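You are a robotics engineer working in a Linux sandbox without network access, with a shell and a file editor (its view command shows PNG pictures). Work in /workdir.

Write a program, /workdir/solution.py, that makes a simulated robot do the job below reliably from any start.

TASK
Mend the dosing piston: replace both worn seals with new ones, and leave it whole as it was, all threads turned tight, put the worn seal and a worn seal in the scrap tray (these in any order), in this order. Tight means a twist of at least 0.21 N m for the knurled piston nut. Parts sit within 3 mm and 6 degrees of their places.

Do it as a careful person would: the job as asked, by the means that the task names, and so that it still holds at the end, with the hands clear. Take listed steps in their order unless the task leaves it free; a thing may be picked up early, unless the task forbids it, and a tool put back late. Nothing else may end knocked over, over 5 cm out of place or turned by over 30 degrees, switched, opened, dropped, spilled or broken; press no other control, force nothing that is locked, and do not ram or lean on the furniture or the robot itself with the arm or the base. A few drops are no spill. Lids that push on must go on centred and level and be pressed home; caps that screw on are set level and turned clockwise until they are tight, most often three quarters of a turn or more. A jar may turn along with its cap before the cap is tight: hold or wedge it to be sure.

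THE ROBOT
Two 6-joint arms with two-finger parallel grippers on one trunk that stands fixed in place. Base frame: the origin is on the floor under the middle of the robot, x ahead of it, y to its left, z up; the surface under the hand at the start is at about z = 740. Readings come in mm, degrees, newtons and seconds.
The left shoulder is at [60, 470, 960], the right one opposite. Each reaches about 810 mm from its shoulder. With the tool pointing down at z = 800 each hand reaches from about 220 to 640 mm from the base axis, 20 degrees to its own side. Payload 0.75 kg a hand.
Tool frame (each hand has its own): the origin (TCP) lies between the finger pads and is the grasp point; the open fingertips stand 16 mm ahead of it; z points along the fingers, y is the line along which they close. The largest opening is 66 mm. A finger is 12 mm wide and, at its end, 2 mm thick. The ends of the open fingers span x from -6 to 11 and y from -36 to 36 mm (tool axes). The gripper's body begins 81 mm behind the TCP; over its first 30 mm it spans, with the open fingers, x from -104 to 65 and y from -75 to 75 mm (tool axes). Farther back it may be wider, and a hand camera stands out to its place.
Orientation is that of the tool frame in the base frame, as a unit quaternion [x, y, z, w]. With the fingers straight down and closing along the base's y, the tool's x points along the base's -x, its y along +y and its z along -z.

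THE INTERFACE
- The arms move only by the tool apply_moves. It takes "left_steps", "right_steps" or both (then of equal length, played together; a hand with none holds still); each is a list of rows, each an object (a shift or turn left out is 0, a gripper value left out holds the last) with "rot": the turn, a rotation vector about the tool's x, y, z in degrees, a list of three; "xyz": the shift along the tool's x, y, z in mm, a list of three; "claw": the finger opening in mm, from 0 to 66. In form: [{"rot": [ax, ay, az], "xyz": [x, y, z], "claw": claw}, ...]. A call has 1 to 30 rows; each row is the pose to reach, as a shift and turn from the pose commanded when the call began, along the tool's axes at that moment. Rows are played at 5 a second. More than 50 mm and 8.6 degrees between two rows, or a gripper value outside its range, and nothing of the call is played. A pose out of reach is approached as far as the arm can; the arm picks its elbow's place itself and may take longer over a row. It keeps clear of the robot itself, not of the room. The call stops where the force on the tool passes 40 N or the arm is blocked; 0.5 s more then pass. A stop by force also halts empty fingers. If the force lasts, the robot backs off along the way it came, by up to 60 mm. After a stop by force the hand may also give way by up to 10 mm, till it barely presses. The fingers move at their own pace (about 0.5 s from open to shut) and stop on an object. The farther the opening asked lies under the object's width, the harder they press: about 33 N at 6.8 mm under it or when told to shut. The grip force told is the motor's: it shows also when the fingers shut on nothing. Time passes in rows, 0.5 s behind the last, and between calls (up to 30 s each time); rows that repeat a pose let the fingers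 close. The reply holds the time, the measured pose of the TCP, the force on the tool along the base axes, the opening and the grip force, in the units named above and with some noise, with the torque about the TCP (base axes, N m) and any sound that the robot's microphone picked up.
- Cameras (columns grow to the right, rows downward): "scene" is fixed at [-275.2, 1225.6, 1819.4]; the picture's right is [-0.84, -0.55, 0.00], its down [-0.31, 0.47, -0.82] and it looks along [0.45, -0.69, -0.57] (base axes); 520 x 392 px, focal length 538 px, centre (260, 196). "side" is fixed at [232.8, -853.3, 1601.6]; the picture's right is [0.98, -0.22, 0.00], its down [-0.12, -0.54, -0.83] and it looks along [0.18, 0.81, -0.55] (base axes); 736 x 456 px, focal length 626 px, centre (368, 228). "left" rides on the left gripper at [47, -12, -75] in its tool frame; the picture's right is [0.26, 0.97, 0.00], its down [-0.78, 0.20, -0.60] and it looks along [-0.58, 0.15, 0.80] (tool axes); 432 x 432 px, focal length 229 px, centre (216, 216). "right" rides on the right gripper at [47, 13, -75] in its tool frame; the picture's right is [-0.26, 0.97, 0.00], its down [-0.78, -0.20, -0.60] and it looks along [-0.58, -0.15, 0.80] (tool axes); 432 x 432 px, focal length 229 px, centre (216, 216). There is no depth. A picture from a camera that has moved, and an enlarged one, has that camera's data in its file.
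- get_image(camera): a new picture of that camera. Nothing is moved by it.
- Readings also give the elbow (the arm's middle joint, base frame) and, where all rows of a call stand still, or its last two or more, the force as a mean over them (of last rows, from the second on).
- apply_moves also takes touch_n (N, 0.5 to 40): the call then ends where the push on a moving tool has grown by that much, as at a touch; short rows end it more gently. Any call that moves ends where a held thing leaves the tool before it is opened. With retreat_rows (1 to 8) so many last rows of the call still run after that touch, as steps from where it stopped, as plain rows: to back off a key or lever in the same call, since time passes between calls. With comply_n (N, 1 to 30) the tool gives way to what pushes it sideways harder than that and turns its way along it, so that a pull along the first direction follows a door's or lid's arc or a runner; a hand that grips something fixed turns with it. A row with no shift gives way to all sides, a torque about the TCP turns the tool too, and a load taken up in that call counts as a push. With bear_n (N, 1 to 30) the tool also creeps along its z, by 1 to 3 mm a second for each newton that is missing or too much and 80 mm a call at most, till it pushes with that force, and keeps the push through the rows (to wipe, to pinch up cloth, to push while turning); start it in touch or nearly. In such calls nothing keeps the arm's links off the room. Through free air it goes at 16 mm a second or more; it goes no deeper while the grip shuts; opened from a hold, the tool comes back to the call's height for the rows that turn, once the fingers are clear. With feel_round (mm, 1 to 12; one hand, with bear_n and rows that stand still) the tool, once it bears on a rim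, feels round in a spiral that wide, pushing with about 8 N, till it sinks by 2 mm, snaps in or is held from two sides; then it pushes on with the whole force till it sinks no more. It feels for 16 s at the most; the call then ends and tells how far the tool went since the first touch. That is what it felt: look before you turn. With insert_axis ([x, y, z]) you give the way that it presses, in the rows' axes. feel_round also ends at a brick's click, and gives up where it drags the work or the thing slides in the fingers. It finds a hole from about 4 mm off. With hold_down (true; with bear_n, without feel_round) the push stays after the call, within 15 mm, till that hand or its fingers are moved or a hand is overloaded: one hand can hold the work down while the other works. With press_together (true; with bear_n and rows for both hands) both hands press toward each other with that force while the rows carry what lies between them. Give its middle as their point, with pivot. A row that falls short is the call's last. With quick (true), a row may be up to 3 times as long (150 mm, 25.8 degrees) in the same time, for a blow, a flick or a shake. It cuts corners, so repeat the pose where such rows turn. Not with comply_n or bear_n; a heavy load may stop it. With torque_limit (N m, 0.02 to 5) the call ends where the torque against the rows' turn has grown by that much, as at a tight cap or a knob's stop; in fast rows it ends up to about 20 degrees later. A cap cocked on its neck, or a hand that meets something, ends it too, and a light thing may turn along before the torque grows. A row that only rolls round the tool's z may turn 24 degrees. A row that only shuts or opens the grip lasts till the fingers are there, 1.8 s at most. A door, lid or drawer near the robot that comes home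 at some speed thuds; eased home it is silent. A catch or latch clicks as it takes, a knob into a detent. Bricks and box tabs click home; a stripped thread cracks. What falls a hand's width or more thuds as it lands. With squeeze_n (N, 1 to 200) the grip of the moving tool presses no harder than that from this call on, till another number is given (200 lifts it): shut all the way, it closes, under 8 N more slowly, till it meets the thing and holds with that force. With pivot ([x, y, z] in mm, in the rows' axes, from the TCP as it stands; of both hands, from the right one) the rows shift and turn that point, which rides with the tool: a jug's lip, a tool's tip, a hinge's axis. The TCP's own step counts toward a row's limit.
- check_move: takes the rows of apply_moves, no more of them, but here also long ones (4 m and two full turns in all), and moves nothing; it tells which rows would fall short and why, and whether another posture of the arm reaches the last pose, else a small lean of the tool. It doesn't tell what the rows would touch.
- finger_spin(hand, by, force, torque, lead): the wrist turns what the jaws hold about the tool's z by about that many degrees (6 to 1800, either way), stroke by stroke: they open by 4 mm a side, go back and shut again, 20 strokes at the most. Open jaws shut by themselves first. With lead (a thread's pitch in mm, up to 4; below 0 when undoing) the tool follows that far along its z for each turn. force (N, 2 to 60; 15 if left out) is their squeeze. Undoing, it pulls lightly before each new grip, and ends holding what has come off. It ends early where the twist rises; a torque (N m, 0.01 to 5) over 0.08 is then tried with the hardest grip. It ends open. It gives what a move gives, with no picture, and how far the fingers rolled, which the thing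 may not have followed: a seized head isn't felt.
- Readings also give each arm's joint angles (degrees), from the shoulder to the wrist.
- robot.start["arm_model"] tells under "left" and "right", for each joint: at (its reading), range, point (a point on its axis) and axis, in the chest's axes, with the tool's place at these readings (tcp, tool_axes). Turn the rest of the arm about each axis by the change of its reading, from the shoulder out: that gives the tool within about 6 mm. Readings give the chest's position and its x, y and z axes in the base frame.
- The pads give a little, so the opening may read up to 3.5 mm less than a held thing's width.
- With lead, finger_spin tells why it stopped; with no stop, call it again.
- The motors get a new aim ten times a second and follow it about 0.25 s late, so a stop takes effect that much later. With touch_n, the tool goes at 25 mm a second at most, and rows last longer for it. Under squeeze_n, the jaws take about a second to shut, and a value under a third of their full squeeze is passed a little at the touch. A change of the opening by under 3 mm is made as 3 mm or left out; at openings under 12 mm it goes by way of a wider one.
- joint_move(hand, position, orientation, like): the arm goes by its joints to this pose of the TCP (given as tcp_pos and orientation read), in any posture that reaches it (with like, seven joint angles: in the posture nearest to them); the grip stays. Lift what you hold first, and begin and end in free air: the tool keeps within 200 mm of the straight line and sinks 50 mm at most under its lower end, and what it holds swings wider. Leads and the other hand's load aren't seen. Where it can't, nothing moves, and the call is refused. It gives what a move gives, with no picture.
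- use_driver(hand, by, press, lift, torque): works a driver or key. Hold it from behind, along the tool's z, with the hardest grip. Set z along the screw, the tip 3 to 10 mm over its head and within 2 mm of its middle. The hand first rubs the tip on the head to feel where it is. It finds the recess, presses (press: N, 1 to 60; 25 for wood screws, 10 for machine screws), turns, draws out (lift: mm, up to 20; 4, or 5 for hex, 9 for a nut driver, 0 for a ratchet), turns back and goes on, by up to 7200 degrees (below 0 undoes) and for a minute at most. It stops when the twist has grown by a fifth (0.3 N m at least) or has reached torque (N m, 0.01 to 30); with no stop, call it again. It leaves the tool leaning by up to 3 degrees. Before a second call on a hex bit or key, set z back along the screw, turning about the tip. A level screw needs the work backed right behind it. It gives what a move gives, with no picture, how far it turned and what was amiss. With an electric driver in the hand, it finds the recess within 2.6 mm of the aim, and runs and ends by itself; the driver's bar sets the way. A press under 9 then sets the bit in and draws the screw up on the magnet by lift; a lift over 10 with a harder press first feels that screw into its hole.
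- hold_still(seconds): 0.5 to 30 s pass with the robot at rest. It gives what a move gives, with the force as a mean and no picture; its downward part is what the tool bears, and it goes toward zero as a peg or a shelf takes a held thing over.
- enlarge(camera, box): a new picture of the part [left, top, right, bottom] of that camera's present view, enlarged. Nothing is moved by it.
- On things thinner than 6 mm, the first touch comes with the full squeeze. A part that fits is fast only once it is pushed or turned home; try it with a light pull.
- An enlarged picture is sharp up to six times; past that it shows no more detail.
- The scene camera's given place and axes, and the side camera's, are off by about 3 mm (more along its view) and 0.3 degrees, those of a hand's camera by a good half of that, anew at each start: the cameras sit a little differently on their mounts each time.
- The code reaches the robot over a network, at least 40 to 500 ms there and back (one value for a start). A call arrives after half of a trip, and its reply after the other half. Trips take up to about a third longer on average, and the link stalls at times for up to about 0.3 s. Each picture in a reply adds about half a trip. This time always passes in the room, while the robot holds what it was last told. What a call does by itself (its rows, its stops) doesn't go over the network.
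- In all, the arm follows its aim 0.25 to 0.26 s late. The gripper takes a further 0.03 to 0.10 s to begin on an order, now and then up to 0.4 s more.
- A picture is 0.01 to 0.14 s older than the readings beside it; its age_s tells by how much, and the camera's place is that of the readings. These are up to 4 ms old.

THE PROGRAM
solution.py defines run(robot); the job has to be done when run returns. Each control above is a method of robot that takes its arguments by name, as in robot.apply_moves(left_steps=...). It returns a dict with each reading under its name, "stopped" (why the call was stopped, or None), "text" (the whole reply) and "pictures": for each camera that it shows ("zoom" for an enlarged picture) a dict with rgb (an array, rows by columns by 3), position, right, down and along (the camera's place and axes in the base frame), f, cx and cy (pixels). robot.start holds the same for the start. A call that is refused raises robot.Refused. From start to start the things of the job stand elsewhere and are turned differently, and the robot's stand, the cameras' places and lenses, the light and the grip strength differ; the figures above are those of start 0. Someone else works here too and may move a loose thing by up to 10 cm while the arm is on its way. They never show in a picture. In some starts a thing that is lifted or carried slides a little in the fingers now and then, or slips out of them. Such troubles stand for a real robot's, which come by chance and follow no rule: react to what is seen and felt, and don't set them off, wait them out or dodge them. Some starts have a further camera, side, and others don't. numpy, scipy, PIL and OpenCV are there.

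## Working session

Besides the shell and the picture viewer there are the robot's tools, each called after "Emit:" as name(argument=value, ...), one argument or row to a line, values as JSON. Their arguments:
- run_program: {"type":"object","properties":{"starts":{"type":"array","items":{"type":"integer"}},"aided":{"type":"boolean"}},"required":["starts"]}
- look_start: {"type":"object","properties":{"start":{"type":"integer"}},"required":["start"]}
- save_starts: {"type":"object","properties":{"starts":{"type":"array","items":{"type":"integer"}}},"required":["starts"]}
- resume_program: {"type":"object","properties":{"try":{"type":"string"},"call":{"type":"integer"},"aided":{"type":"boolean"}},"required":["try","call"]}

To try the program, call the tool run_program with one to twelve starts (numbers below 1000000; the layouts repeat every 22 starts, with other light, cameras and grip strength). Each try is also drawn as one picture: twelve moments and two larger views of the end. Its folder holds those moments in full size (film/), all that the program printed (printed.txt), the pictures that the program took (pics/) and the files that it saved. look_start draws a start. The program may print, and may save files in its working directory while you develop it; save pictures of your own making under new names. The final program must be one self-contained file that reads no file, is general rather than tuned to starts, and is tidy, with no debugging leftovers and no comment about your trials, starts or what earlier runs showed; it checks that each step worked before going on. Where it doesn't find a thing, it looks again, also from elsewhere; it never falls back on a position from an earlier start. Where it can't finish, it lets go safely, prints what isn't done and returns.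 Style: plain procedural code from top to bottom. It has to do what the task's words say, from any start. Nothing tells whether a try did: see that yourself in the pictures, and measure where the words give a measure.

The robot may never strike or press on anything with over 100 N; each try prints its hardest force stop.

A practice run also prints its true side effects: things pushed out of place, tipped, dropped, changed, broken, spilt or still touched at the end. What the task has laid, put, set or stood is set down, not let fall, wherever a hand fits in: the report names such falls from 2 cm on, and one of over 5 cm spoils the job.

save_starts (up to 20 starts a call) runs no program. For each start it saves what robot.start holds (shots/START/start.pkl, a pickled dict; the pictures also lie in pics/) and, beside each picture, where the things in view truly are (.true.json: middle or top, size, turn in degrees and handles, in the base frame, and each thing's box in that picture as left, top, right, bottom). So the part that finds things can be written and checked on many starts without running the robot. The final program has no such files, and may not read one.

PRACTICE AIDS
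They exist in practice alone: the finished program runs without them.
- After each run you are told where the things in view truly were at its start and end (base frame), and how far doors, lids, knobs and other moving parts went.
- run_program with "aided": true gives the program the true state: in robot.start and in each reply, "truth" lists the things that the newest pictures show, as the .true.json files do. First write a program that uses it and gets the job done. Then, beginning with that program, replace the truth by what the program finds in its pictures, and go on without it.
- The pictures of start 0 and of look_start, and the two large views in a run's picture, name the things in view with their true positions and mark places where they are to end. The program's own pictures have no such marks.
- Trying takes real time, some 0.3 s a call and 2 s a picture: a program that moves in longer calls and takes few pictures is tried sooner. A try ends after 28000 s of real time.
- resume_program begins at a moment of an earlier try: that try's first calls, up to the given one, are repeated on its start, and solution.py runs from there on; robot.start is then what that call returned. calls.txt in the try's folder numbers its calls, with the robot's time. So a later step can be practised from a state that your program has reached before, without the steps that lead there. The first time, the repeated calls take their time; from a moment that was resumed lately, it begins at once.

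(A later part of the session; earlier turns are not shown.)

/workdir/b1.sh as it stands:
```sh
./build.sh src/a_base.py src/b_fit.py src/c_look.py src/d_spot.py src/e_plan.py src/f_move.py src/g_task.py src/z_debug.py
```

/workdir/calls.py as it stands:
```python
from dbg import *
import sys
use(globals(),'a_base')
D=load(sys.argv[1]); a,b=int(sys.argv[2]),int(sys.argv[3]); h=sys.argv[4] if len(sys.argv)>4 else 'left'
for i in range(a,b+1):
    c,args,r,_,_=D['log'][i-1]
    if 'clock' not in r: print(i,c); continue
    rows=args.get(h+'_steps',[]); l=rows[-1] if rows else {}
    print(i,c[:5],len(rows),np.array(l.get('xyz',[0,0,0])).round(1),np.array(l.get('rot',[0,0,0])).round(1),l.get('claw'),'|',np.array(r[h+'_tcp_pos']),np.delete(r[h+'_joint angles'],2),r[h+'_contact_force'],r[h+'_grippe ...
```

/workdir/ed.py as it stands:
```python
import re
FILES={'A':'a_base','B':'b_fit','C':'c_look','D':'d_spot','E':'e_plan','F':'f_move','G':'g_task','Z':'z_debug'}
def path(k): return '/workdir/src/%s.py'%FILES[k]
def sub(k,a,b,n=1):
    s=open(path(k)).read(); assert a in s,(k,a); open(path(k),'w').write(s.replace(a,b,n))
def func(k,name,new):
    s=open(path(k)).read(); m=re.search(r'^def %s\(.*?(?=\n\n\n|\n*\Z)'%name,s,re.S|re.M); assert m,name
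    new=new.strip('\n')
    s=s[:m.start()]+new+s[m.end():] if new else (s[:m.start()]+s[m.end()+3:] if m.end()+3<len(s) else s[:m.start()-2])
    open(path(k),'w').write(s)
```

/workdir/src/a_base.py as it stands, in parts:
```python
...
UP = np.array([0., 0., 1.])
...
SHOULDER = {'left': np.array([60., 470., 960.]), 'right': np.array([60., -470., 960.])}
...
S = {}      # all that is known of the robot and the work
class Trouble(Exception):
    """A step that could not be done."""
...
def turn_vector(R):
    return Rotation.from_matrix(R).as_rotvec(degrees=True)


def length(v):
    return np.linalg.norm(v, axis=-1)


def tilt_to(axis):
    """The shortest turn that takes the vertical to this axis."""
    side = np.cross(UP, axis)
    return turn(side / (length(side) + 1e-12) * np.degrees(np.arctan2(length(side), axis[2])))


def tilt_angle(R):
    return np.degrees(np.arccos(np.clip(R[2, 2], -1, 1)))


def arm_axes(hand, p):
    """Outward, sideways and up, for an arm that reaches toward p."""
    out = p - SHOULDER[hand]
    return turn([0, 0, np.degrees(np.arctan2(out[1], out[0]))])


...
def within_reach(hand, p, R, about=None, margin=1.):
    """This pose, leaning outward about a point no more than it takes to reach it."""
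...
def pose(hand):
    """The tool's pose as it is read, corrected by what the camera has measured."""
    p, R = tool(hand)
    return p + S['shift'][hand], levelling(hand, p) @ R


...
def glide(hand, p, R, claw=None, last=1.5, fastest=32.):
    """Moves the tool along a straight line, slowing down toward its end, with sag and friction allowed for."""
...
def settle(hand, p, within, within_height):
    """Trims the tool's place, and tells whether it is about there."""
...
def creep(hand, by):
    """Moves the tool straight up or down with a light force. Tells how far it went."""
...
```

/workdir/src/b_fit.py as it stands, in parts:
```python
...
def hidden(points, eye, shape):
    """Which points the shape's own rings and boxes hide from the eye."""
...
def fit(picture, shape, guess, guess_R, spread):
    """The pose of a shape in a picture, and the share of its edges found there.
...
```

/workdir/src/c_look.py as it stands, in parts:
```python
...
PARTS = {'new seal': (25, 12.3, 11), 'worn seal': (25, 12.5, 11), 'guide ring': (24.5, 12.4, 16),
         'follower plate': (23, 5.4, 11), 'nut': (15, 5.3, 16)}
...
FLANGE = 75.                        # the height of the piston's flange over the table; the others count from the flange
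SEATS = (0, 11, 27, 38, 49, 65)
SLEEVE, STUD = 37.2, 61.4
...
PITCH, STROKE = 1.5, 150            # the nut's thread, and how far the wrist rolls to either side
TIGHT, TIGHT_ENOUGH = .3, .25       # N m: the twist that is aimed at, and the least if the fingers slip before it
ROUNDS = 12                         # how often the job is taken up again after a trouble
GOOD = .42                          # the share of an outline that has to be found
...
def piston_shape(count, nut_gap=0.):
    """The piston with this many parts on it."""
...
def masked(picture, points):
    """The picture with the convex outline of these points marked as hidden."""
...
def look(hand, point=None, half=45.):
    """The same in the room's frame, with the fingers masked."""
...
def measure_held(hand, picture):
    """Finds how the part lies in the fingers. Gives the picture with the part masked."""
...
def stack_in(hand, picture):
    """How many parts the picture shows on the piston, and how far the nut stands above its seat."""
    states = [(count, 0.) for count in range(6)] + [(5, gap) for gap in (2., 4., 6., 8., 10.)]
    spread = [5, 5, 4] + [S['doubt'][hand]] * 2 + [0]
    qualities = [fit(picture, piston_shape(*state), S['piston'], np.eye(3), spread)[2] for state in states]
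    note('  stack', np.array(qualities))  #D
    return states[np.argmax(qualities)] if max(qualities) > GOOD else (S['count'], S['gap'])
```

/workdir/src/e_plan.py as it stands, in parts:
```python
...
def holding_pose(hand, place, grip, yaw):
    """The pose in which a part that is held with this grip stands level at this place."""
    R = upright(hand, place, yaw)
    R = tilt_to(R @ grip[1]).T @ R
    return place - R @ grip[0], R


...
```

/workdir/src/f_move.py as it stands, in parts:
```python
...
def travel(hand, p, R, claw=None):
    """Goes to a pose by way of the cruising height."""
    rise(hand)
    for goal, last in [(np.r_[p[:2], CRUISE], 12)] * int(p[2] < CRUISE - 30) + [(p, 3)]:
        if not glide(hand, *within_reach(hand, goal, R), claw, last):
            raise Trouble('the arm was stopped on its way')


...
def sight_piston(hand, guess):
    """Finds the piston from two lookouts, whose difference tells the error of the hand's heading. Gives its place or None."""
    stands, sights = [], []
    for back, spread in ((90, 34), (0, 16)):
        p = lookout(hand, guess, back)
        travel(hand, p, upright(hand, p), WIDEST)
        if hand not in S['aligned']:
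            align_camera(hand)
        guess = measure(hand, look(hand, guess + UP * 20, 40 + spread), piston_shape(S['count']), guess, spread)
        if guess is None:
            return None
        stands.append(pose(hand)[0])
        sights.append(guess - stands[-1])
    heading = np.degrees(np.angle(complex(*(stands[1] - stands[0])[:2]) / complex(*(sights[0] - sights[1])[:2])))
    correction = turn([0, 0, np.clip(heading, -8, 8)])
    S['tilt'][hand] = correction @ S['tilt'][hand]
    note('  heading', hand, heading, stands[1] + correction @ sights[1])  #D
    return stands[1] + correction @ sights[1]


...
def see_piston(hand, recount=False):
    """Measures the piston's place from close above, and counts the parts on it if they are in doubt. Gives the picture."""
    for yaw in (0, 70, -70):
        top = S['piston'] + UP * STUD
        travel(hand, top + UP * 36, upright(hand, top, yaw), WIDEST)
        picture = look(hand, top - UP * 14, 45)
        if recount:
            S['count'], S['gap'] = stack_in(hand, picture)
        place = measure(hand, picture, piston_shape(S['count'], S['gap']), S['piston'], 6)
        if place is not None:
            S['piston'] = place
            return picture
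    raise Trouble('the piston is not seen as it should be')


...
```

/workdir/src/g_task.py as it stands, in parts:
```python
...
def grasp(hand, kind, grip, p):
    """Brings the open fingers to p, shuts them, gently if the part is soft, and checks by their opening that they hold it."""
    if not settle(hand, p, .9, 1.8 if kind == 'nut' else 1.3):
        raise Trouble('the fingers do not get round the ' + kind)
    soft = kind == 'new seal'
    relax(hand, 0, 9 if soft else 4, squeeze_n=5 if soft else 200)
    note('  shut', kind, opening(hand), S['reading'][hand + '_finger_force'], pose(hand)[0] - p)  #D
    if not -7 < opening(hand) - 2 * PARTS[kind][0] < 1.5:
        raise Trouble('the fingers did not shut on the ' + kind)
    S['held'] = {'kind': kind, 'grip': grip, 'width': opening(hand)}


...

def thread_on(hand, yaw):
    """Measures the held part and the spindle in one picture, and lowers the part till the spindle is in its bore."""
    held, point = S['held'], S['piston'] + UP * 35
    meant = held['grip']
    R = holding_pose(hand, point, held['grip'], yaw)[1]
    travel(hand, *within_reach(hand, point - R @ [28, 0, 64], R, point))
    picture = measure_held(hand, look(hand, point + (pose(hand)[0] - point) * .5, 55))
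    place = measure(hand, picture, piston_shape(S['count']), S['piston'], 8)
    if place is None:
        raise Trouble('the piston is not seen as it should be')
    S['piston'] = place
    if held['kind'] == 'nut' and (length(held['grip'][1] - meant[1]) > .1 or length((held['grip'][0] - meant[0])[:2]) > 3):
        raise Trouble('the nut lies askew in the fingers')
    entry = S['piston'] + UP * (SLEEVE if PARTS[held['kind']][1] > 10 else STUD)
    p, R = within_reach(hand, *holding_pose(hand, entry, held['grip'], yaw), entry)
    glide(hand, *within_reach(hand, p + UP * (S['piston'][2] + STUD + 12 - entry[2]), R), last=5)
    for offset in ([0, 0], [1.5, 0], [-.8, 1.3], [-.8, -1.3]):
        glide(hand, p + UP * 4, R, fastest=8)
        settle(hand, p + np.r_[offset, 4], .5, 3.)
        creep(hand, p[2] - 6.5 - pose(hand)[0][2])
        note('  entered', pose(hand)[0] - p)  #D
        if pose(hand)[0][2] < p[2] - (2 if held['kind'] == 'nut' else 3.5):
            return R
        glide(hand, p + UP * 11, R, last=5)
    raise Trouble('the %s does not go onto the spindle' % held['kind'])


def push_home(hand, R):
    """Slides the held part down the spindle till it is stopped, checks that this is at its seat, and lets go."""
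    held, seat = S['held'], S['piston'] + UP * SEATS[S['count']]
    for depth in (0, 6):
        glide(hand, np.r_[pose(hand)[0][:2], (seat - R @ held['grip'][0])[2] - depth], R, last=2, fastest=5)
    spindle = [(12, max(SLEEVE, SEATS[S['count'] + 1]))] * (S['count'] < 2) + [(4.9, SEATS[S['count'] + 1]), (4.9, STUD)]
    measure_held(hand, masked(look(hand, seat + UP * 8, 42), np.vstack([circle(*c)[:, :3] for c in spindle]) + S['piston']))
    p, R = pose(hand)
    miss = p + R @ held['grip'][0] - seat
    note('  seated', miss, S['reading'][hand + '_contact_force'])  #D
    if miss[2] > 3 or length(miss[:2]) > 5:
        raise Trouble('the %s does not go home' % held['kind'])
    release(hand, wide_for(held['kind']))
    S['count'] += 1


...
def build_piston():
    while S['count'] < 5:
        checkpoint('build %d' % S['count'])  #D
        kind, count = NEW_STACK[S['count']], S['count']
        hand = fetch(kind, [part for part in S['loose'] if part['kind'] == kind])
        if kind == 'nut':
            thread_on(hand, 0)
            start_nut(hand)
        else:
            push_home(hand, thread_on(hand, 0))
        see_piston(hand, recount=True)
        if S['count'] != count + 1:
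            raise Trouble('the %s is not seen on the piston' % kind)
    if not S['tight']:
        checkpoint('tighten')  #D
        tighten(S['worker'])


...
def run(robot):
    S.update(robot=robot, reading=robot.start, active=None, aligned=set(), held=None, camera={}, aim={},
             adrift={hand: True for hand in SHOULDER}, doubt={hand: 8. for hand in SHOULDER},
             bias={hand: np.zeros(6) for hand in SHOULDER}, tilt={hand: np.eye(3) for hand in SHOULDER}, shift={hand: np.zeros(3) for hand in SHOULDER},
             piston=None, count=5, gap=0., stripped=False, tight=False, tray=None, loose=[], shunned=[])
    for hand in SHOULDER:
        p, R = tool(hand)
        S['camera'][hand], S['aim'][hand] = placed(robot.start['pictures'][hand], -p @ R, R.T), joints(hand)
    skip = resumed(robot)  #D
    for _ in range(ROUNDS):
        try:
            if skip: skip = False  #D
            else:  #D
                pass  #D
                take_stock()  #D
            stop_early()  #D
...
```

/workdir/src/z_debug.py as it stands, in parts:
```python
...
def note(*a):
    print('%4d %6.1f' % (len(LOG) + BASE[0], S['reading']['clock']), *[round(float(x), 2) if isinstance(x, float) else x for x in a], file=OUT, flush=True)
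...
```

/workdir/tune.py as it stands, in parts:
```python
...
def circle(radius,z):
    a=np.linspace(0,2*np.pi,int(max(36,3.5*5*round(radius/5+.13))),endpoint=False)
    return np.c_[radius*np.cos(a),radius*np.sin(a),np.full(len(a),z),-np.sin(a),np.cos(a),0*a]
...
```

```bash
cd /workdir && sed -n '/CHECKPOINT build 0/,/CHECKPOINT build 3/p' runs/021_start1/log.txt | grep -v "leaflet\|tray \|spotted\|stack" | cut -c1-150; echo; sed -n '/CHECKPOINT build 2/,/TROUBLE/p' runs/021_start11/log.txt | head -20; cat fits.py | head -30; python3 calls.py 021_start1 156 166 left
```

```text
 169  257.6 CHECKPOINT build 0
 169  257.6 PICK new seal left [549. 207. 740.] cost 53 lean -6 yaw -100 room 17
 172  266.4   measure [-0.38  0.71  0.42] [-0.77  0.27] 0.82
 174  268.1   measure [-0.46 -0.11 -0.01] [ 0.46 -0.18] 0.86
 176  270.7    settled 1 [ 0.46 -0.15  0.01]
 177  273.1   shut new seal 46.7 4.9 [0.66 0.65 0.61]
 181  279.6   held [ 1.1   0.41 19.38] [-1.73  0.41  1.58] [ 7.37 -0.01] 0.7
 181  279.6   measure [1.04 1.36 0.62] [ 0.82 -0.38] 0.77
 186  285.9    settled 3 [ 0.1  -0.03  0.18]
 187  287.2    crept -10.68 -7.3
 188  288.6    crept -10.68 -7.5
 189  290.0    crept -10.68 -7.7
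 189  290.0   entered [ 1.3  -1.63 -3.52]
 190  292.8 STOPPED stopped in row 8 (left hand): the held thing left the tool; the commanded pose is now the measured one []
 192  294.0   held [ 2.29  0.88 17.83] [ 1.19  0.47 -1.55] [12.1  -0.93] 0.34
 192  294.0   held [-6.09 -1.12  6.94] [ -7.2   -1.54 -12.44] [-1.81  4.02] 0.4
 192  294.0 TROUBLE the new seal is not seen in the fingers
 193  295.8    crept 12 11.8
 216  352.6 PARK new seal left [479.  45. 740.] cost 113 lean -7 yaw -120 room 24
 219  366.4   spot [np.float64(0.04), np.float64(0.0), np.float64(0.0), np.float64(0.0), np.float64(0.0)]
 222  371.8   down [ 0.63 -1.07 -2.62]
 223  373.0   down [ 1.13 -1.47 -2.82]
 229  382.3   measure [-0.61 -0.81 -0.62] [-0.49  0.15] 0.68
 235  400.3 CHECKPOINT build 0
 235  400.3 PICK new seal left [483.  45. 739.] cost 18 lean 6 yaw 0 room 24
 238  409.4   measure [ 0.93 -0.46  0.22] [-0.36  0.61] 0.83
 240  411.2   measure [-0.17  0.19  0.14] [0.04 0.31] 0.88
 243  414.5    settled 2 [ 0.24 -0.86 -0.69]
 244  416.9   shut new seal 48.0 3.2 [ 0.44 -0.86 -1.49]
 248  421.4   held [ 3.84  0.4  17.99] [-0.32  0.4   0.2 ] [-4.87  0.33] 0.78
 248  421.4   measure [ 0.68 -0.16 -0.67] [-0.   -0.32] 0.71
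 251  425.8    settled 1 [-0.49 -0.02 -0.6 ]
 252  427.2    crept -9.9 -7.5
 253  428.6    crept -9.9 -9.6
 253  428.6   entered [ 0.81 -0.62 -6.2 ]
 256  431.5   held [ 4.72  0.13 16.1 ] [ 0.88 -0.27 -1.89] [-5.32  0.45] 0.78
 256  431.5   seated [ 0.53 -0.1   1.  ] [-2.5, 3.0, 12.0]
 262  437.5   measure [0.87 0.76 1.17] [ 0.2  -0.89] 0.71
 262  437.5 CHECKPOINT build 1
 262  437.5 PICK guide ring left [331. -17. 739.] cost 4 lean 0 yaw 30 room 23
 266  446.4   measure [4.36 2.45 1.01] [0.51 0.48] 0.66
 268  448.2   measure [-0.32  0.01 -0.19] [0.02 0.04] 0.73
 271  451.5    settled 2 [ 0.4  -0.42  1.18]
 272  452.9   shut guide ring 47.4 33.2 [ 0.7  -0.32  1.08]
 276  457.8   held [ 3.8   0.15 20.04] [0.3  0.15 0.92] [-0.2  -0.04] 0.7
 276  457.8   measure [ 1.08 -0.49  0.63] [-0.16 -0.28] 0.73
 284  466.1    settled 6 [-0.32  0.36 -1.55]
 285  467.5    crept -8.95 -7.8
 285  467.5   entered [ 0.18 -0.24 -5.35]
 288  470.1   held [ 3.92  0.11 20.12] [ 0.12 -0.03  0.08] [-0.8   0.09] 0.74
 288  470.1   seated [ 0.48 -0.09 -0.53] [-2.3, 2.2, 12.4]
 294  475.5   measure [-0.31  0.1   0.46] [-0.37 -0.85] 0.61
 294  475.5 CHECKPOINT build 2
 294  475.5 PICK new seal left [295.  57. 739.] cost 1 lean 0 yaw -10 room 21
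 297  483.4   measure [3.34 2.7  0.59] [0.41 0.81] 0.84
 299  485.1   measure [-0.17 -0.45  0.39] [0.33 0.17] 0.86
 300  486.9    settled 0 [ 0.41 -0.58  1.12]
 301  489.2   shut new seal 46.1 3.1 [ 0.61 -0.98  1.62]
 303  490.2 HEARD ['heard: thud']
 303  492.2 STOPPED stopped in row 5 (left hand): the held thing left the tool; the commanded pose is now the measured one []
 303  492.2 TROUBLE the new seal slipped out of the fingers
 306  495.3   measure [ 2.29 -0.74  0.04] [-0.3  -1.31] 0.61
 312  513.4 CHECKPOINT build 2
 312  513.4 PICK new seal left [296.  58. 741.] cost 0 lean 0 yaw 0 room 23
 315  522.3   measure [ 5.16 -0.65 -1.6 ] [0.53 0.91] 0.82
 317  524.0   measure [ 0.21 -0.16  0.51] [0.2  0.22] 0.87
 321  528.3    settled 3 [ 0.35 -0.44 -0.06]
 322  530.6   shut new seal 47.4 4.6 [ 0.45 -1.14  0.14]
 326  535.6   held [ 3.87  0.36 19.35] [0.37 0.36 1.83] [1.15 0.28] 0.71
 326  535.6   measure [ 2.12 -0.66  0.91] [-0.16 -0.74] 0.6
 330  541.2    settled 2 [-0.21  0.23 -2.39]
 331  542.6    crept -8.11 -6.8
 331  542.6   entered [ 0.09 -0.37 -5.19]
 334  544.9   held [ 4.64  0.2  17.88] [ 0.77 -0.16 -1.47] [-0.21 -0.32] 0.73
 334  544.9   seated [ 0.36 -0.14 -2.  ] [0.4, 0.2, 3.5]
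 340  550.4   measure [-0.05  0.26 -1.95] [ 0.05 -0.13] 0.65
 340  550.4 CHECKPOINT build 3

 230  367.4 CHECKPOINT build 2
 230  367.4 PICK new seal left [380. 124. 741.] cost 0 lean 0 yaw 0 room 26
 233  374.5   measure [ 0.76 -0.34  0.46] [-0.67  0.19] 0.82
 235  376.6   measure [-0.43 -0.38 -0.07] [-0.09  0.4 ] 0.88
 237  379.7    settled 1 [-0.01 -0.45 -0.22]
 238  382.3   shut new seal 46.2 3.3 [ 0.69 -0.35 -0.32]
 242  387.5   held [ 3.54  0.3  18.73] [0.04 0.3  1.21] [0.82 0.19] 0.75
 242  387.5   measure [1.59 1.3  0.37] [ 0.74 -3.48] 0.53
 246  393.7    settled 2 [-0.41 -0.08  0.06]
 247  395.3    crept -10.56 -8.0
 248  396.9    crept -10.56 -8.0
 249  398.4    crept -10.56 -7.9
 249  398.4   entered [-0.11 -0.08 -3.84]
 252  401.4   held [ 3.72  0.18 16.36] [ 0.18 -0.12 -2.37] [ 4.63 -1.18] 0.84
 252  401.4   seated [ 0.67 -0.49  6.39] [-3.6, 1.2, 11.4]
 252  401.4 TROUBLE the new seal does not go home
 285  484.3 CHECKPOINT build 2
 285  484.3 PICK new seal left [341. 150. 742.] cost 0 lean 0 yaw 0 room 26
 288  493.7   measure [ 3.2  -0.57 -0.67] [-0.7   0.49] 0.84
 290  495.9   measure [-0.69 -0.49 -0.31] [-0.32  0.39] 0.89
import sys
from dbg import *
use(globals(),'a_base','b_fit')
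def show(run,sel,cols=3,size=500):
    D=load(run); ims=[];lab=[]
    for n in sel:
        l=D['log'][n-1]; p=list(l[3].values())[0]; rgb=cv2.imdecode(p['rgb'],1); im=cv2.resize(rgb[:,:,::-1],None,fx=2,fy=2,interpolation=cv2.INTER_CUBIC); t=str(n)
        for f in D['fits']:
            if f['n']==n:
                pic=dict(f['cam'],rgb=rgb)
                if f['mask'] is not None: pic['mask']=cv2.imdecode(f['mask'],0)
                sh=dict(f['shape'],edges=f['shape']['edges'].astype(float))
                try: draw(globals(),pic,sh,f['best'][0],f['best'][1],2,im)
                except Exception as e: print(e)
                t+=' q%.2f'%f['best'][2]
        ims.append(im);lab.append(t)
    grid(ims,cols,'v/a.jpg',size,lab)
if __name__=='__main__':
    sel=[int(a) for a in sys.argv[2:]]; show(sys.argv[1],sel,min(4,len(sel)),400 if len(sel)>3 else 500)
156 apply 4 [-1.2  1.7 -1.5] [-0.1 -0.5  0.1] 0.0 | [446.1 163.2 833.7] [38.8 36.3 80.1 -0.8 64.1  6.5] [0.4, -0.4, 0.3] 48.6 
157 apply 11 [ -2.8   1.2 -75.9] [-0.1 -1.   0.3] None | [446.3 163.1 899.9] [38.8 31.4 75.1 -0.8 73.8  6.3] [-0.8, 0.2, -2.0] 48.6 
158 apply 2 [ -0.1   0.3 -22. ] [ 0.1 -0.3 -0.3] None | [446.7 163.1 922.8] [38.8 30.2 72.7 -0.8 77.4  6.3] [-0.1, -0.2, -2.3] 48.6 
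159 apply 21 [  82.6 -287.2    5.5] [  1.9   0.3 130.4] None | [227.7 -32.4 921.6] [ 71.9  38.5  58.4  -0.8  83.5 -90.4] [-1.3, 5.2, -0.9] 48.6 
160 enlarge
161 apply 2 [31.8  2.1  0.3] [ 0.   0.1 -0.6] None | [255.6 -26.6 922.5] [ 68.8  39.5  56.6  -0.9  84.3 -93.2] [-1.6, 5.2, -0.3] 48.6 
162 apply 7 [ -7.4  -3.3 139.4] [ 0.7 -0.1  0. ] None | [253.5 -28.1 787.9] [ 69.1  48.5  66.5  -0.9  65.5 -92.8] [0.0, -0.3, 0.9] 48.6 
163 apply 6 [ 2.1  0.  35.1] [ 0.  -0.   0.3] None | [253.2 -28.3 758.4] [ 69.1  51.3  67.1  -0.9  61.8 -93. ] [-0.6, 2.8, 9.0] 48.6 
164 apply 1 [ -0.1   5.4 -15.3] [-1.5  0.1 -0.3] None | [253.2 -28.5 758.3] [ 69.1  51.3  67.1  -0.9  61.8 -93. ] [1.5, -1.7, 2.1] 48.6 
165 apply 2 [0. 0. 0.] [0. 0. 0.] 66.0 | [253.7 -28.8 758.6] [ 69.1  51.3  67.1  -0.9  61.6 -93. ] [0.2, 0.5, 0.1] 65.9 
166 apply 2 [  0.8   5.  -39.4] [-1.2 -0.1  0.2] None | [253.8 -29.  788.4] [ 69.1  48.3  66.7  -0.9  65.  -93. ] [0.2, -0.7, -1.5] 65.9 
```

```bash
cd /workdir && for s in 1 7 11 16; do echo == $s; grep -A14 "  held" runs/021_start$s/log.txt | awk '/held/{h=$0; if(!f){f=1; print substr($0,1,110); getline; print substr($0,1,90)}} /entered/{print} /seated|started/{print substr($0,1,60); f=0} /TROUBLE/{f=0}' ; done | sed 's/  */ /g' | awk '/held/{printf "\n"} {$1=$1; $2=""; printf "%s |", $0}' | cut -c1-230; python3 fits.py 021_start11 242 252 188 
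```

```text
==  |
181  held [ 1.1 0.41 19.38] [-1.73 0.41 1.58] [ 7.37 -0.01] 0.7 |181  measure [1.04 1.36 0.62] [ 0.82 -0.38] 0.77 |189  entered [ 1.3 -1.63 -3.52] |
248  held [ 3.84 0.4 17.99] [-0.32 0.4 0.2 ] [-4.87 0.33] 0.78 |248  measure [ 0.68 -0.16 -0.67] [-0. -0.32] 0.71 |253  entered [ 0.81 -0.62 -6.2 ] |256  seated [ 0.53 -0.1 1. ] [-2.5, 3.0, 12.0] |
276  held [ 3.8 0.15 20.04] [0.3 0.15 0.92] [-0.2 -0.04] 0.7 |276  measure [ 1.08 -0.49 0.63] [-0.16 -0.28] 0.73 |285  entered [ 0.18 -0.24 -5.35] |288  seated [ 0.48 -0.09 -0.53] [-2.3, 2.2, 12.4] |
303  STOPPED stopped in row 5 (left hand): the held thing left the tool; the commanded pose is now the |303  TROUBLE the new seal slipped out of the fingers |
326  held [ 3.87 0.36 19.35] [0.37 0.36 1.83] [1.15 0.28] 0.71 |326  measure [ 2.12 -0.66 0.91] [-0.16 -0.74] 0.6 |331  entered [ 0.09 -0.37 -5.19] |334  seated [ 0.36 -0.14 -2. ] [0.4, 0.2, 3.5] |
351  held [ 4.21 0.22 18.18] [0.71 0.22 0.66] [-0.04 -0.54] 0.79 |351  measure [ 1.06 -0.74 0.03] [-0.71 0.01] 0.71 |354  entered [ 0.07 -0.4 -6.49] |357  seated [ 0.28 0.1 -0.88] [-1.1, 0.6, 11.3] |
376  held [ 1.51 0.21 18.38] [ 0.51 0.21 -0.74] [ 0.14 -0.24] 0.82 |376  measure [ 1.17 -0.63 0.18] [ 0.64 -0.75] 0.63 |383  entered [ 0.6 0.58 -3.79] |384  started 0.05 |==  |
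184  held [ 3.01 -0.33 18.59] [-0.49 -0.33 1.07] [ 1.03 -0.91] 0.64 |184  measure [ 0.33 -0.82 -0.48] [-0.19 0.05] 0.73 |189  entered [ 0.23 0.99 -4.74] |192  seated [0.32 0.84 0.77] [-2.0, -0.9, 8.5] |
210  held [ 3.55 -0.1 18.95] [ 0.05 -0.1 -0.17] [-0.18 0.05] 0.72 |210  measure [ 2.06 -0.12 0.38] [-0.1 -0.63] 0.77 |218  entered [-0.17 0.38 -6.64] |221  seated [-0.73 -0.03 -0.32] [-1.7, -1.6, 12.8] |
242  held [ 2.69 -0.31 18.01] [-0.81 -0.31 0.49] [ 0.52 -0.63] 0.7 |242  measure [1.98 0.81 0.99] [ 0.82 -1.71] 0.55 |248  entered [ 1.43 1.09 -5.01] |251  seated [ 1.39 0.88 -2.07] [0.4, -0.2, 8.7] |
269  held [ 3.08 -0.04 17.89] [-0.42 -0.04 0.37] [ 0.04 -0.46] 0.82 |269  measure [ 1.09 -0.22 0.61] [-0.35 -0.2 ] 0.77 |272  entered [ 0.31 -0.25 -5.45] |275  seated [0.46 0.22 0.23] [1.1, 0.5, 12.2] |
292  held [ 1.18 -0.1 19.03] [ 0.18 -0.1 -0.09] [-0.14 -0. ] 0.85 |292  measure [0.09 0.32 1.14] [ 0.79 -0.86] 0.65 |296  entered [-0.05 0.53 -5.28] |297  started 0.04 |==  |
185  held [ 2.7 0.29 19.07] [-0.8 0.29 1.55] [0.87 0.54] 0.75 |185  measure [-0.07 0.9 0.18] [0.22 0.15] 0.74 |197  entered [ 0.91 -0.97 -5.77] |200  seated [ 0.9 -0.91 0.11] [-4.4, 2.1, 7.8] |
218  held [ 3.44 0.13 18.2 ] [-0.06 0.13 -0.92] [-0.22 -0.13] 0.68 |218  measure [0.99 2.88 0.38] [ 1.79 -0.17] 0.77 |221  entered [-0.03 0.28 -5.98] |224  seated [-0.58 0.37 0.45] [-1.7, 2.4, 10.8] |
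242  held [ 3.54 0.3 18.73] [0.04 0.3 1.21] [0.82 0.19] 0.75 |242  measure [1.59 1.3 0.37] [ 0.74 -3.48] 0.53 |249  entered [-0.11 -0.08 -3.84] |252  seated [ 0.67 -0.49 6.39] [-3.6, 1.2, 11.4] |
301  held [ 3.5 0.32 22.64] [-0. 0.32 5.12] [1.46 0.02] 0.73 |301  measure [0.46 2.24 0.37] [1.38 0.39] 0.59 |306  entered [ 0.45 -0.19 -5.48] |309  seated [ 0.26 -0.46 -0.57] [-3.1, 1.6, 6.2] |
327  held [ 3.83 0.13 17.69] [0.33 0.13 0.17] [-0.24 0.04] 0.79 |327  measure [-0.22 0.84 0.12] [-0.12 0.97] 0.7 |334  entered [ 0.3 -0.5 -1.79] |345  entered [ 2.4 -0.4 -0.39] |365  seated [-0.42 -0.11 -0.19] [-1.1, -0.3, 11.5] |
383  held [ 0.28 0.16 18.18] [-0.72 0.16 -0.94] [-0.12 0.11] 0.82 |383  measure [ 0.78 -0.73 0.57] [-0.26 -0.26] 0.61 |390  entered [ 0.66 -0.69 -2.4 ] |391  started 0.03 |==  |
232  held [ 3.19 0.38 17.95] [-1.69 0.38 -0.05] [-10.81 0.42] 0.77 |232  measure [-0.07 0.64 0.2 ] [0.27 0.21] 0.69 |238  entered [ 1.62 -0.78 -4.43] |241  seated [1.14 0.25 0.8 ] [-2.7, 1.4, 6.4] |
259  held [ 5.22 0.25 19.61] [0.89 0.25 0.22] [-6.31 -0.44] 0.71 |259  measure [-3.27 -2.67 -0.56] [-1.58 1.79] 0.68 |264  entered [ 0.45 -0.88 -5.35] |267  seated [ 0.97 -1.45 1.1 ] [-0.6, 1.5, 7.9] |
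285  held [ 5.03 0.35 20.32] [0.87 0.35 2.52] [-4.93 0.91] 0.74 |285  measure [-0.95 -1.7 0.99] [-2.22 -1.07] 0.57 |291  entered [ 1.59 -1.75 -4.37] |294  seated [ 2.73 -2.36 -1.27] [-2.0, 2.6, 3.6] |
311  held [ 5.15 0.08 18.8 ] [0.98 0.08 1. ] [-6.24 -0.04] 0.84 |311  measure [-1.64 -2.45 -0.68] [-1.71 0.71] 0.74 |321  entered [ 1.09 -1.41 -1.96] |327  entered [ 5.49 -4.81 0.44] |344  seated [ 1.91 -1.1 0.67] [-1.3, 1.3, 8.6]
361  held [ 2.7 0.25 20.27] [0.87 0.25 0.88] [-6.17 -0.31] 0.85 |361  measure [-2.57 -2.57 -0.59] [-1.79 1.25] 0.62 |368  entered [ 0.1 -1.29 -2.45] |369  started 0.06 |Traceback (most recent call last):
  File "/workdir/fits.py", line 19, in <module>
    sel=[int(a) for a in sys.argv[2:]]; show(sys.argv[1],sel,min(4,len(sel)),400 if len(sel)>3 else 500)
                                        ~~~~^^^^^^^^^^^^^^^^^^^^^^^^^^^^^^^^^^^^^^^^^^^^^^^^^^^^^^^^^^^^
  File "/workdir/fits.py", line 7, in show
    l=D['log'][n-1]; p=list(l[3].values())[0]; rgb=cv2.imdecode(p['rgb'],1); im=cv2.resize(rgb[:,:,::-1],None,fx=2,fy=2,interpolation=cv2.INTER_CUBIC); t=str(n)
                       ~~~~~~~~~~~~~~~~~~~^^^
IndexError: list index out of range
```

View /workdir/v/a.jpg

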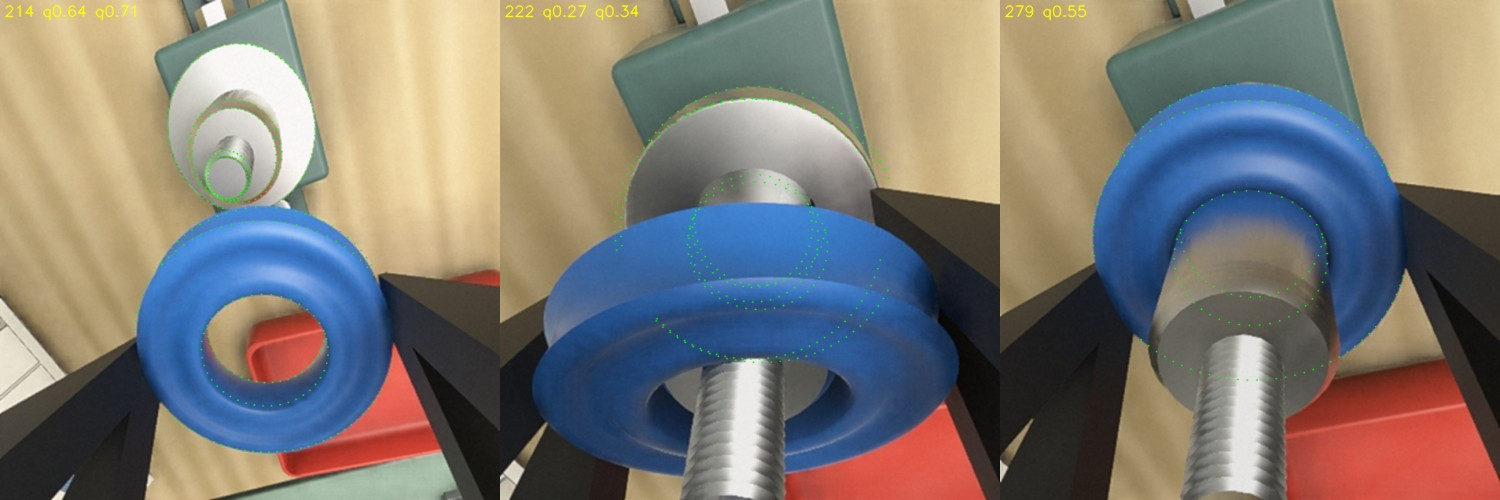

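```bash
cd /workdir && python3 fits.py 021_start11 242 252 301 && cp v/a.jpg v/b.jpg && python3 fits.py 021_start1 181 192 326 && python3 -c "
import cv2,numpy as np
cv2.imwrite('v/a.jpg',np.vstack([cv2.imread('v/b.jpg'),cv2.imread('v/a.jpg')]))"
```

```text
(no output)
```

View /workdir/v/a.jpg

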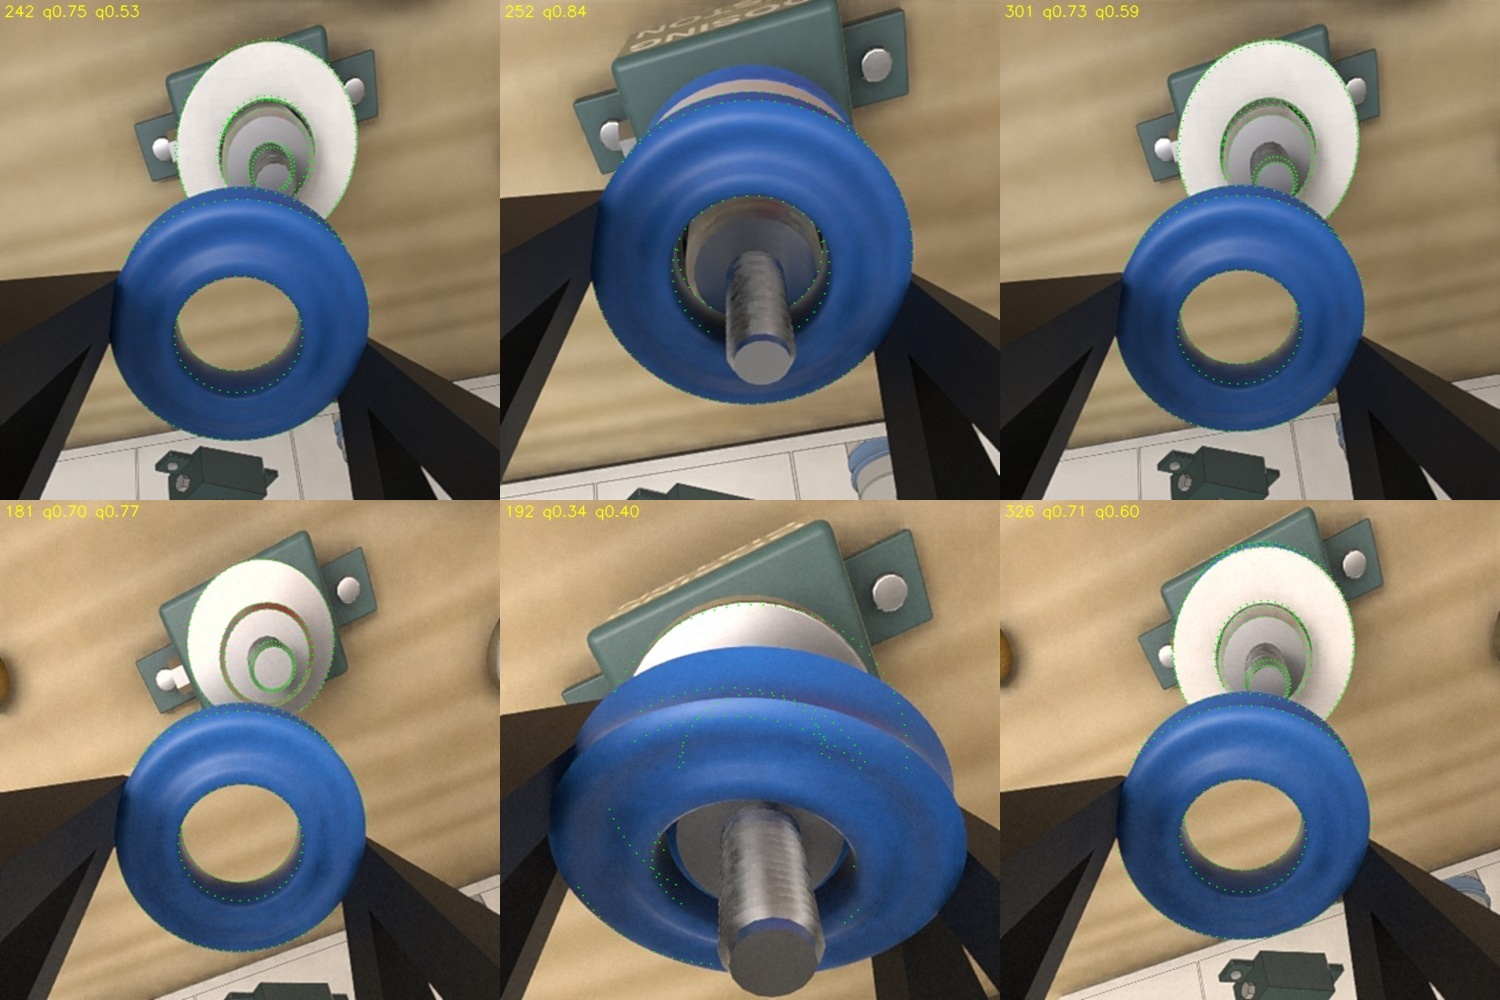

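```bash
cd /workdir && cat > p2.py <<'E'
from ed import *
sub('G',"soft = kind == 'new seal'","soft = 'seal' in kind and p[2] < S['piston'][2] - FLANGE / 2")
func('G','thread_on','''
def line_up(hand):
    """Measures the held part and the spindle in one picture from the side, then holds the part level over the spindle."""
    held, point, S['tilt'][hand] = S['held'], S['piston'] + UP * 35, S['piston_tilt']
    meant, R = held['grip'], holding_pose(hand, point, held['grip'], 0)[1]
    travel(hand, *within_reach(hand, point - R @ [37, 0, 64], R, point))
    picture = measure_held(hand, look(hand, point + (pose(hand)[0] - point) * .5, 60))
    place = measure(hand, picture, piston_shape(S['count']), S['piston'], 8, 3)
    if place is None:
        raise Trouble('the piston is not seen as it should be')
    if held['kind'] == 'nut' and (length(held['grip'][1] - meant[1]) > .1 or length((held['grip'][0] - meant[0])[:2]) > 3):
        raise Trouble('the nut lies askew in the fingers')
    S['piston'] = place
    glide(hand, *entry_pose(hand, STUD + 12), last=5)


def entry_pose(hand, height):
    place = S['piston'] + UP * height
    return within_reach(hand, *holding_pose(hand, place, S['held']['grip'], 0), place)


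def spindle_masked(picture):
    """The picture with the part of the spindle masked that stands over a part at the next seat."""
    base = SEATS[S['count'] + 1]
    spindle = [(12, max(SLEEVE, base))] * (S['count'] < 2) + [(4.9, base), (4.9, STUD)]
    return masked(picture, np.vstack([circle(*c)[:, :3] for c in spindle]) + S['piston'])


def thread_on(hand):
    """Lowers the held part till the spindle is in its bore. Before each try, both are measured from close by."""
    kind = S['held']['kind']
    height, depth = (SLEEVE, 5.2) if PARTS[kind][1] > 10 else (STUD, 2.2 if kind == 'nut' else 4)
    line_up(hand)
    for offset in ([0, 0], [0, 0], [1.2, 0], [-.6, 1], [-.6, -1]):
        glide(hand, *entry_pose(hand, height + 4), fastest=8)
        see_through(hand, height)
        p, R = entry_pose(hand, height)
        if length(turn_vector(R @ pose(hand)[1].T)) > 2.5:
            glide(hand, p + UP * 4, R)
        settle(hand, p + np.r_[offset, 4], .5, 3.)
        creep(hand, p[2] - depth - 3.5 - pose(hand)[0][2])
        note('  entered', pose(hand)[0] - p)  #D
        if pose(hand)[0][2] < p[2] - depth:
            return R
        glide(hand, p + UP * 11, R, last=5)
    raise Trouble('the %s does not go onto the spindle' % kind)
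''')
sub('G','''def spindle_masked(picture):
    """The picture with the part of the spindle masked that stands over a part at the next seat."""
    base = SEATS[S['count'] + 1]
    spindle = [(12, max(SLEEVE, base))] * (S['count'] < 2) + [(4.9, base), (4.9, STUD)]
    return masked(picture, np.vstack([circle(*c)[:, :3] for c in spindle]) + S['piston'])
''','''def spindle_masked(picture, base):
    """The picture with what stands of the spindle over this height masked."""
    spindle = [(12, SLEEVE)] * (base < SLEEVE) + [(4.9, base), (4.9, STUD)]
    return masked(picture, np.vstack([circle(*c)[:, :3] for c in spindle]) + S['piston']) if base < STUD else picture


def see_through(hand, height):
    """Measures the held part just over the spindle, and the piston past it and through its bore."""
    held, picture = S['held'], look(hand, S['piston'] + UP * (height + 4), 42)
    measure_held(hand, spindle_masked(picture, height + 4 + PARTS[held['kind']][2]))
    (p, R), (outer, bore, thick), shape = pose(hand), PARTS[held['kind']], piston_shape(S['count'])
    centre, tilt = p + R @ held['grip'][0], tilt_to(R @ held['grip'][1])
    points, eye = (shape['edges'][:, :3] + S['piston'] - centre) @ tilt, (picture['position'] - centre) @ tilt
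    shape['edges'] = shape['edges'][~hidden(points, eye, {'rings': [(outer + 1.2, bore - .6, 0, thick)]})]
    place, _, quality = fit(picture, shape, S['piston'], np.eye(3), [3.5, 3.5, 1.5, 1, 1, 0])
    note('  through', place - S['piston'], turn_vector(_)[:2], quality)  #D
    if quality > GOOD:
        S['piston'] = np.r_[(place + _ @ (UP * height))[:2], S['piston'][2]]
''')
sub('G','''    spindle = [(12, max(SLEEVE, SEATS[S['count'] + 1]))] * (S['count'] < 2) + [(4.9, SEATS[S['count'] + 1]), (4.9, STUD)]
    measure_held(hand, masked(look(hand, seat + UP * 8, 42), np.vstack([circle(*c)[:, :3] for c in spindle]) + S['piston']))
''','''    measure_held(hand, spindle_masked(look(hand, seat + UP * 8, 42), SEATS[S['count'] + 1]))
''')
sub('G',"""            thread_on(hand, 0)
""","""            thread_on(hand)
""")
sub('G',"thread_on(hand, 0))","thread_on(hand))")
func('C','measure','''
def measure(hand, picture, shape, guess, spread, doubt=4.):
    """The place of a thing that stands level, or None. The tilt that it seems to have is the hand's, and is noted."""
    place, R, quality = fit(picture, shape, guess, np.eye(3), [spread] * 2 + [min(spread, 10)] + [doubt] * 2 + [0])
    if quality < GOOD or tilt_angle(R) > doubt + 2:
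        note('  measure failed', place - guess, turn_vector(R)[:2], quality)  #D
        return None
    p, back = pose(hand)[0], tilt_to(R[:, 2]).T
    axes = arm_axes(hand, p)
    S['tilt'][hand] = axes.T @ back @ axes @ S['tilt'][hand]
    note('  measure', p + back @ (place - p) - guess, turn_vector(R)[:2], quality, turn_vector(S['tilt'][hand]))  #D
    return p + back @ (place - p)
''')
sub('C',"[5, 5, 4] + [S['doubt'][hand]] * 2 + [0]","[5, 5, 4, 4, 4, 0]")
sub('F',"for back, spread in ((90, 34), (0, 16)):","for back, spread, doubt in ((90, 34, 8), (0, 16, 4)):")
sub('F',"piston_shape(S['count']), guess, spread)","piston_shape(S['count']), guess, spread, doubt)")
sub('F',"""    for yaw in (0, 70, -70):
        top""","""    S['tilt'][hand] = S.get('piston_tilt', S['tilt'][hand])
    for yaw in (0, 70, -70):
        top""")
sub('F',"""            S['piston'] = place
            return picture""","""            S['piston'], S['piston_tilt'] = place, S['tilt'][hand]
            return""")
sub('F'," if they are in doubt. Gives the picture."," if they are in doubt.")
sub('G',""" doubt={hand: 8. for hand in SHOULDER},""","")
sub('C',"TIGHT, TIGHT_ENOUGH = .3, .25 ","TIGHT, TIGHT_ENOUGH = .35, .28")
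E
python3 p2.py && bash b1.sh && grep -n "doubt" src/*.py | head -20
```

```text
src/c_look.py:122:def measure(hand, picture, shape, guess, spread, doubt=4.):
src/c_look.py:124:    place, R, quality = fit(picture, shape, guess, np.eye(3), [spread] * 2 + [min(spread, 10)] + [doubt] * 2 + [0])
src/c_look.py:125:    if quality < GOOD or tilt_angle(R) > doubt + 2:
src/f_move.py:39:    for back, spread, doubt in ((90, 34, 8), (0, 16, 4)):
src/f_move.py:44:        guess = measure(hand, look(hand, guess + UP * 20, 40 + spread), piston_shape(S['count']), guess, spread, doubt)
src/f_move.py:95:    """Measures the piston's place from close above, and counts the parts on it if they are in doubt."""
```

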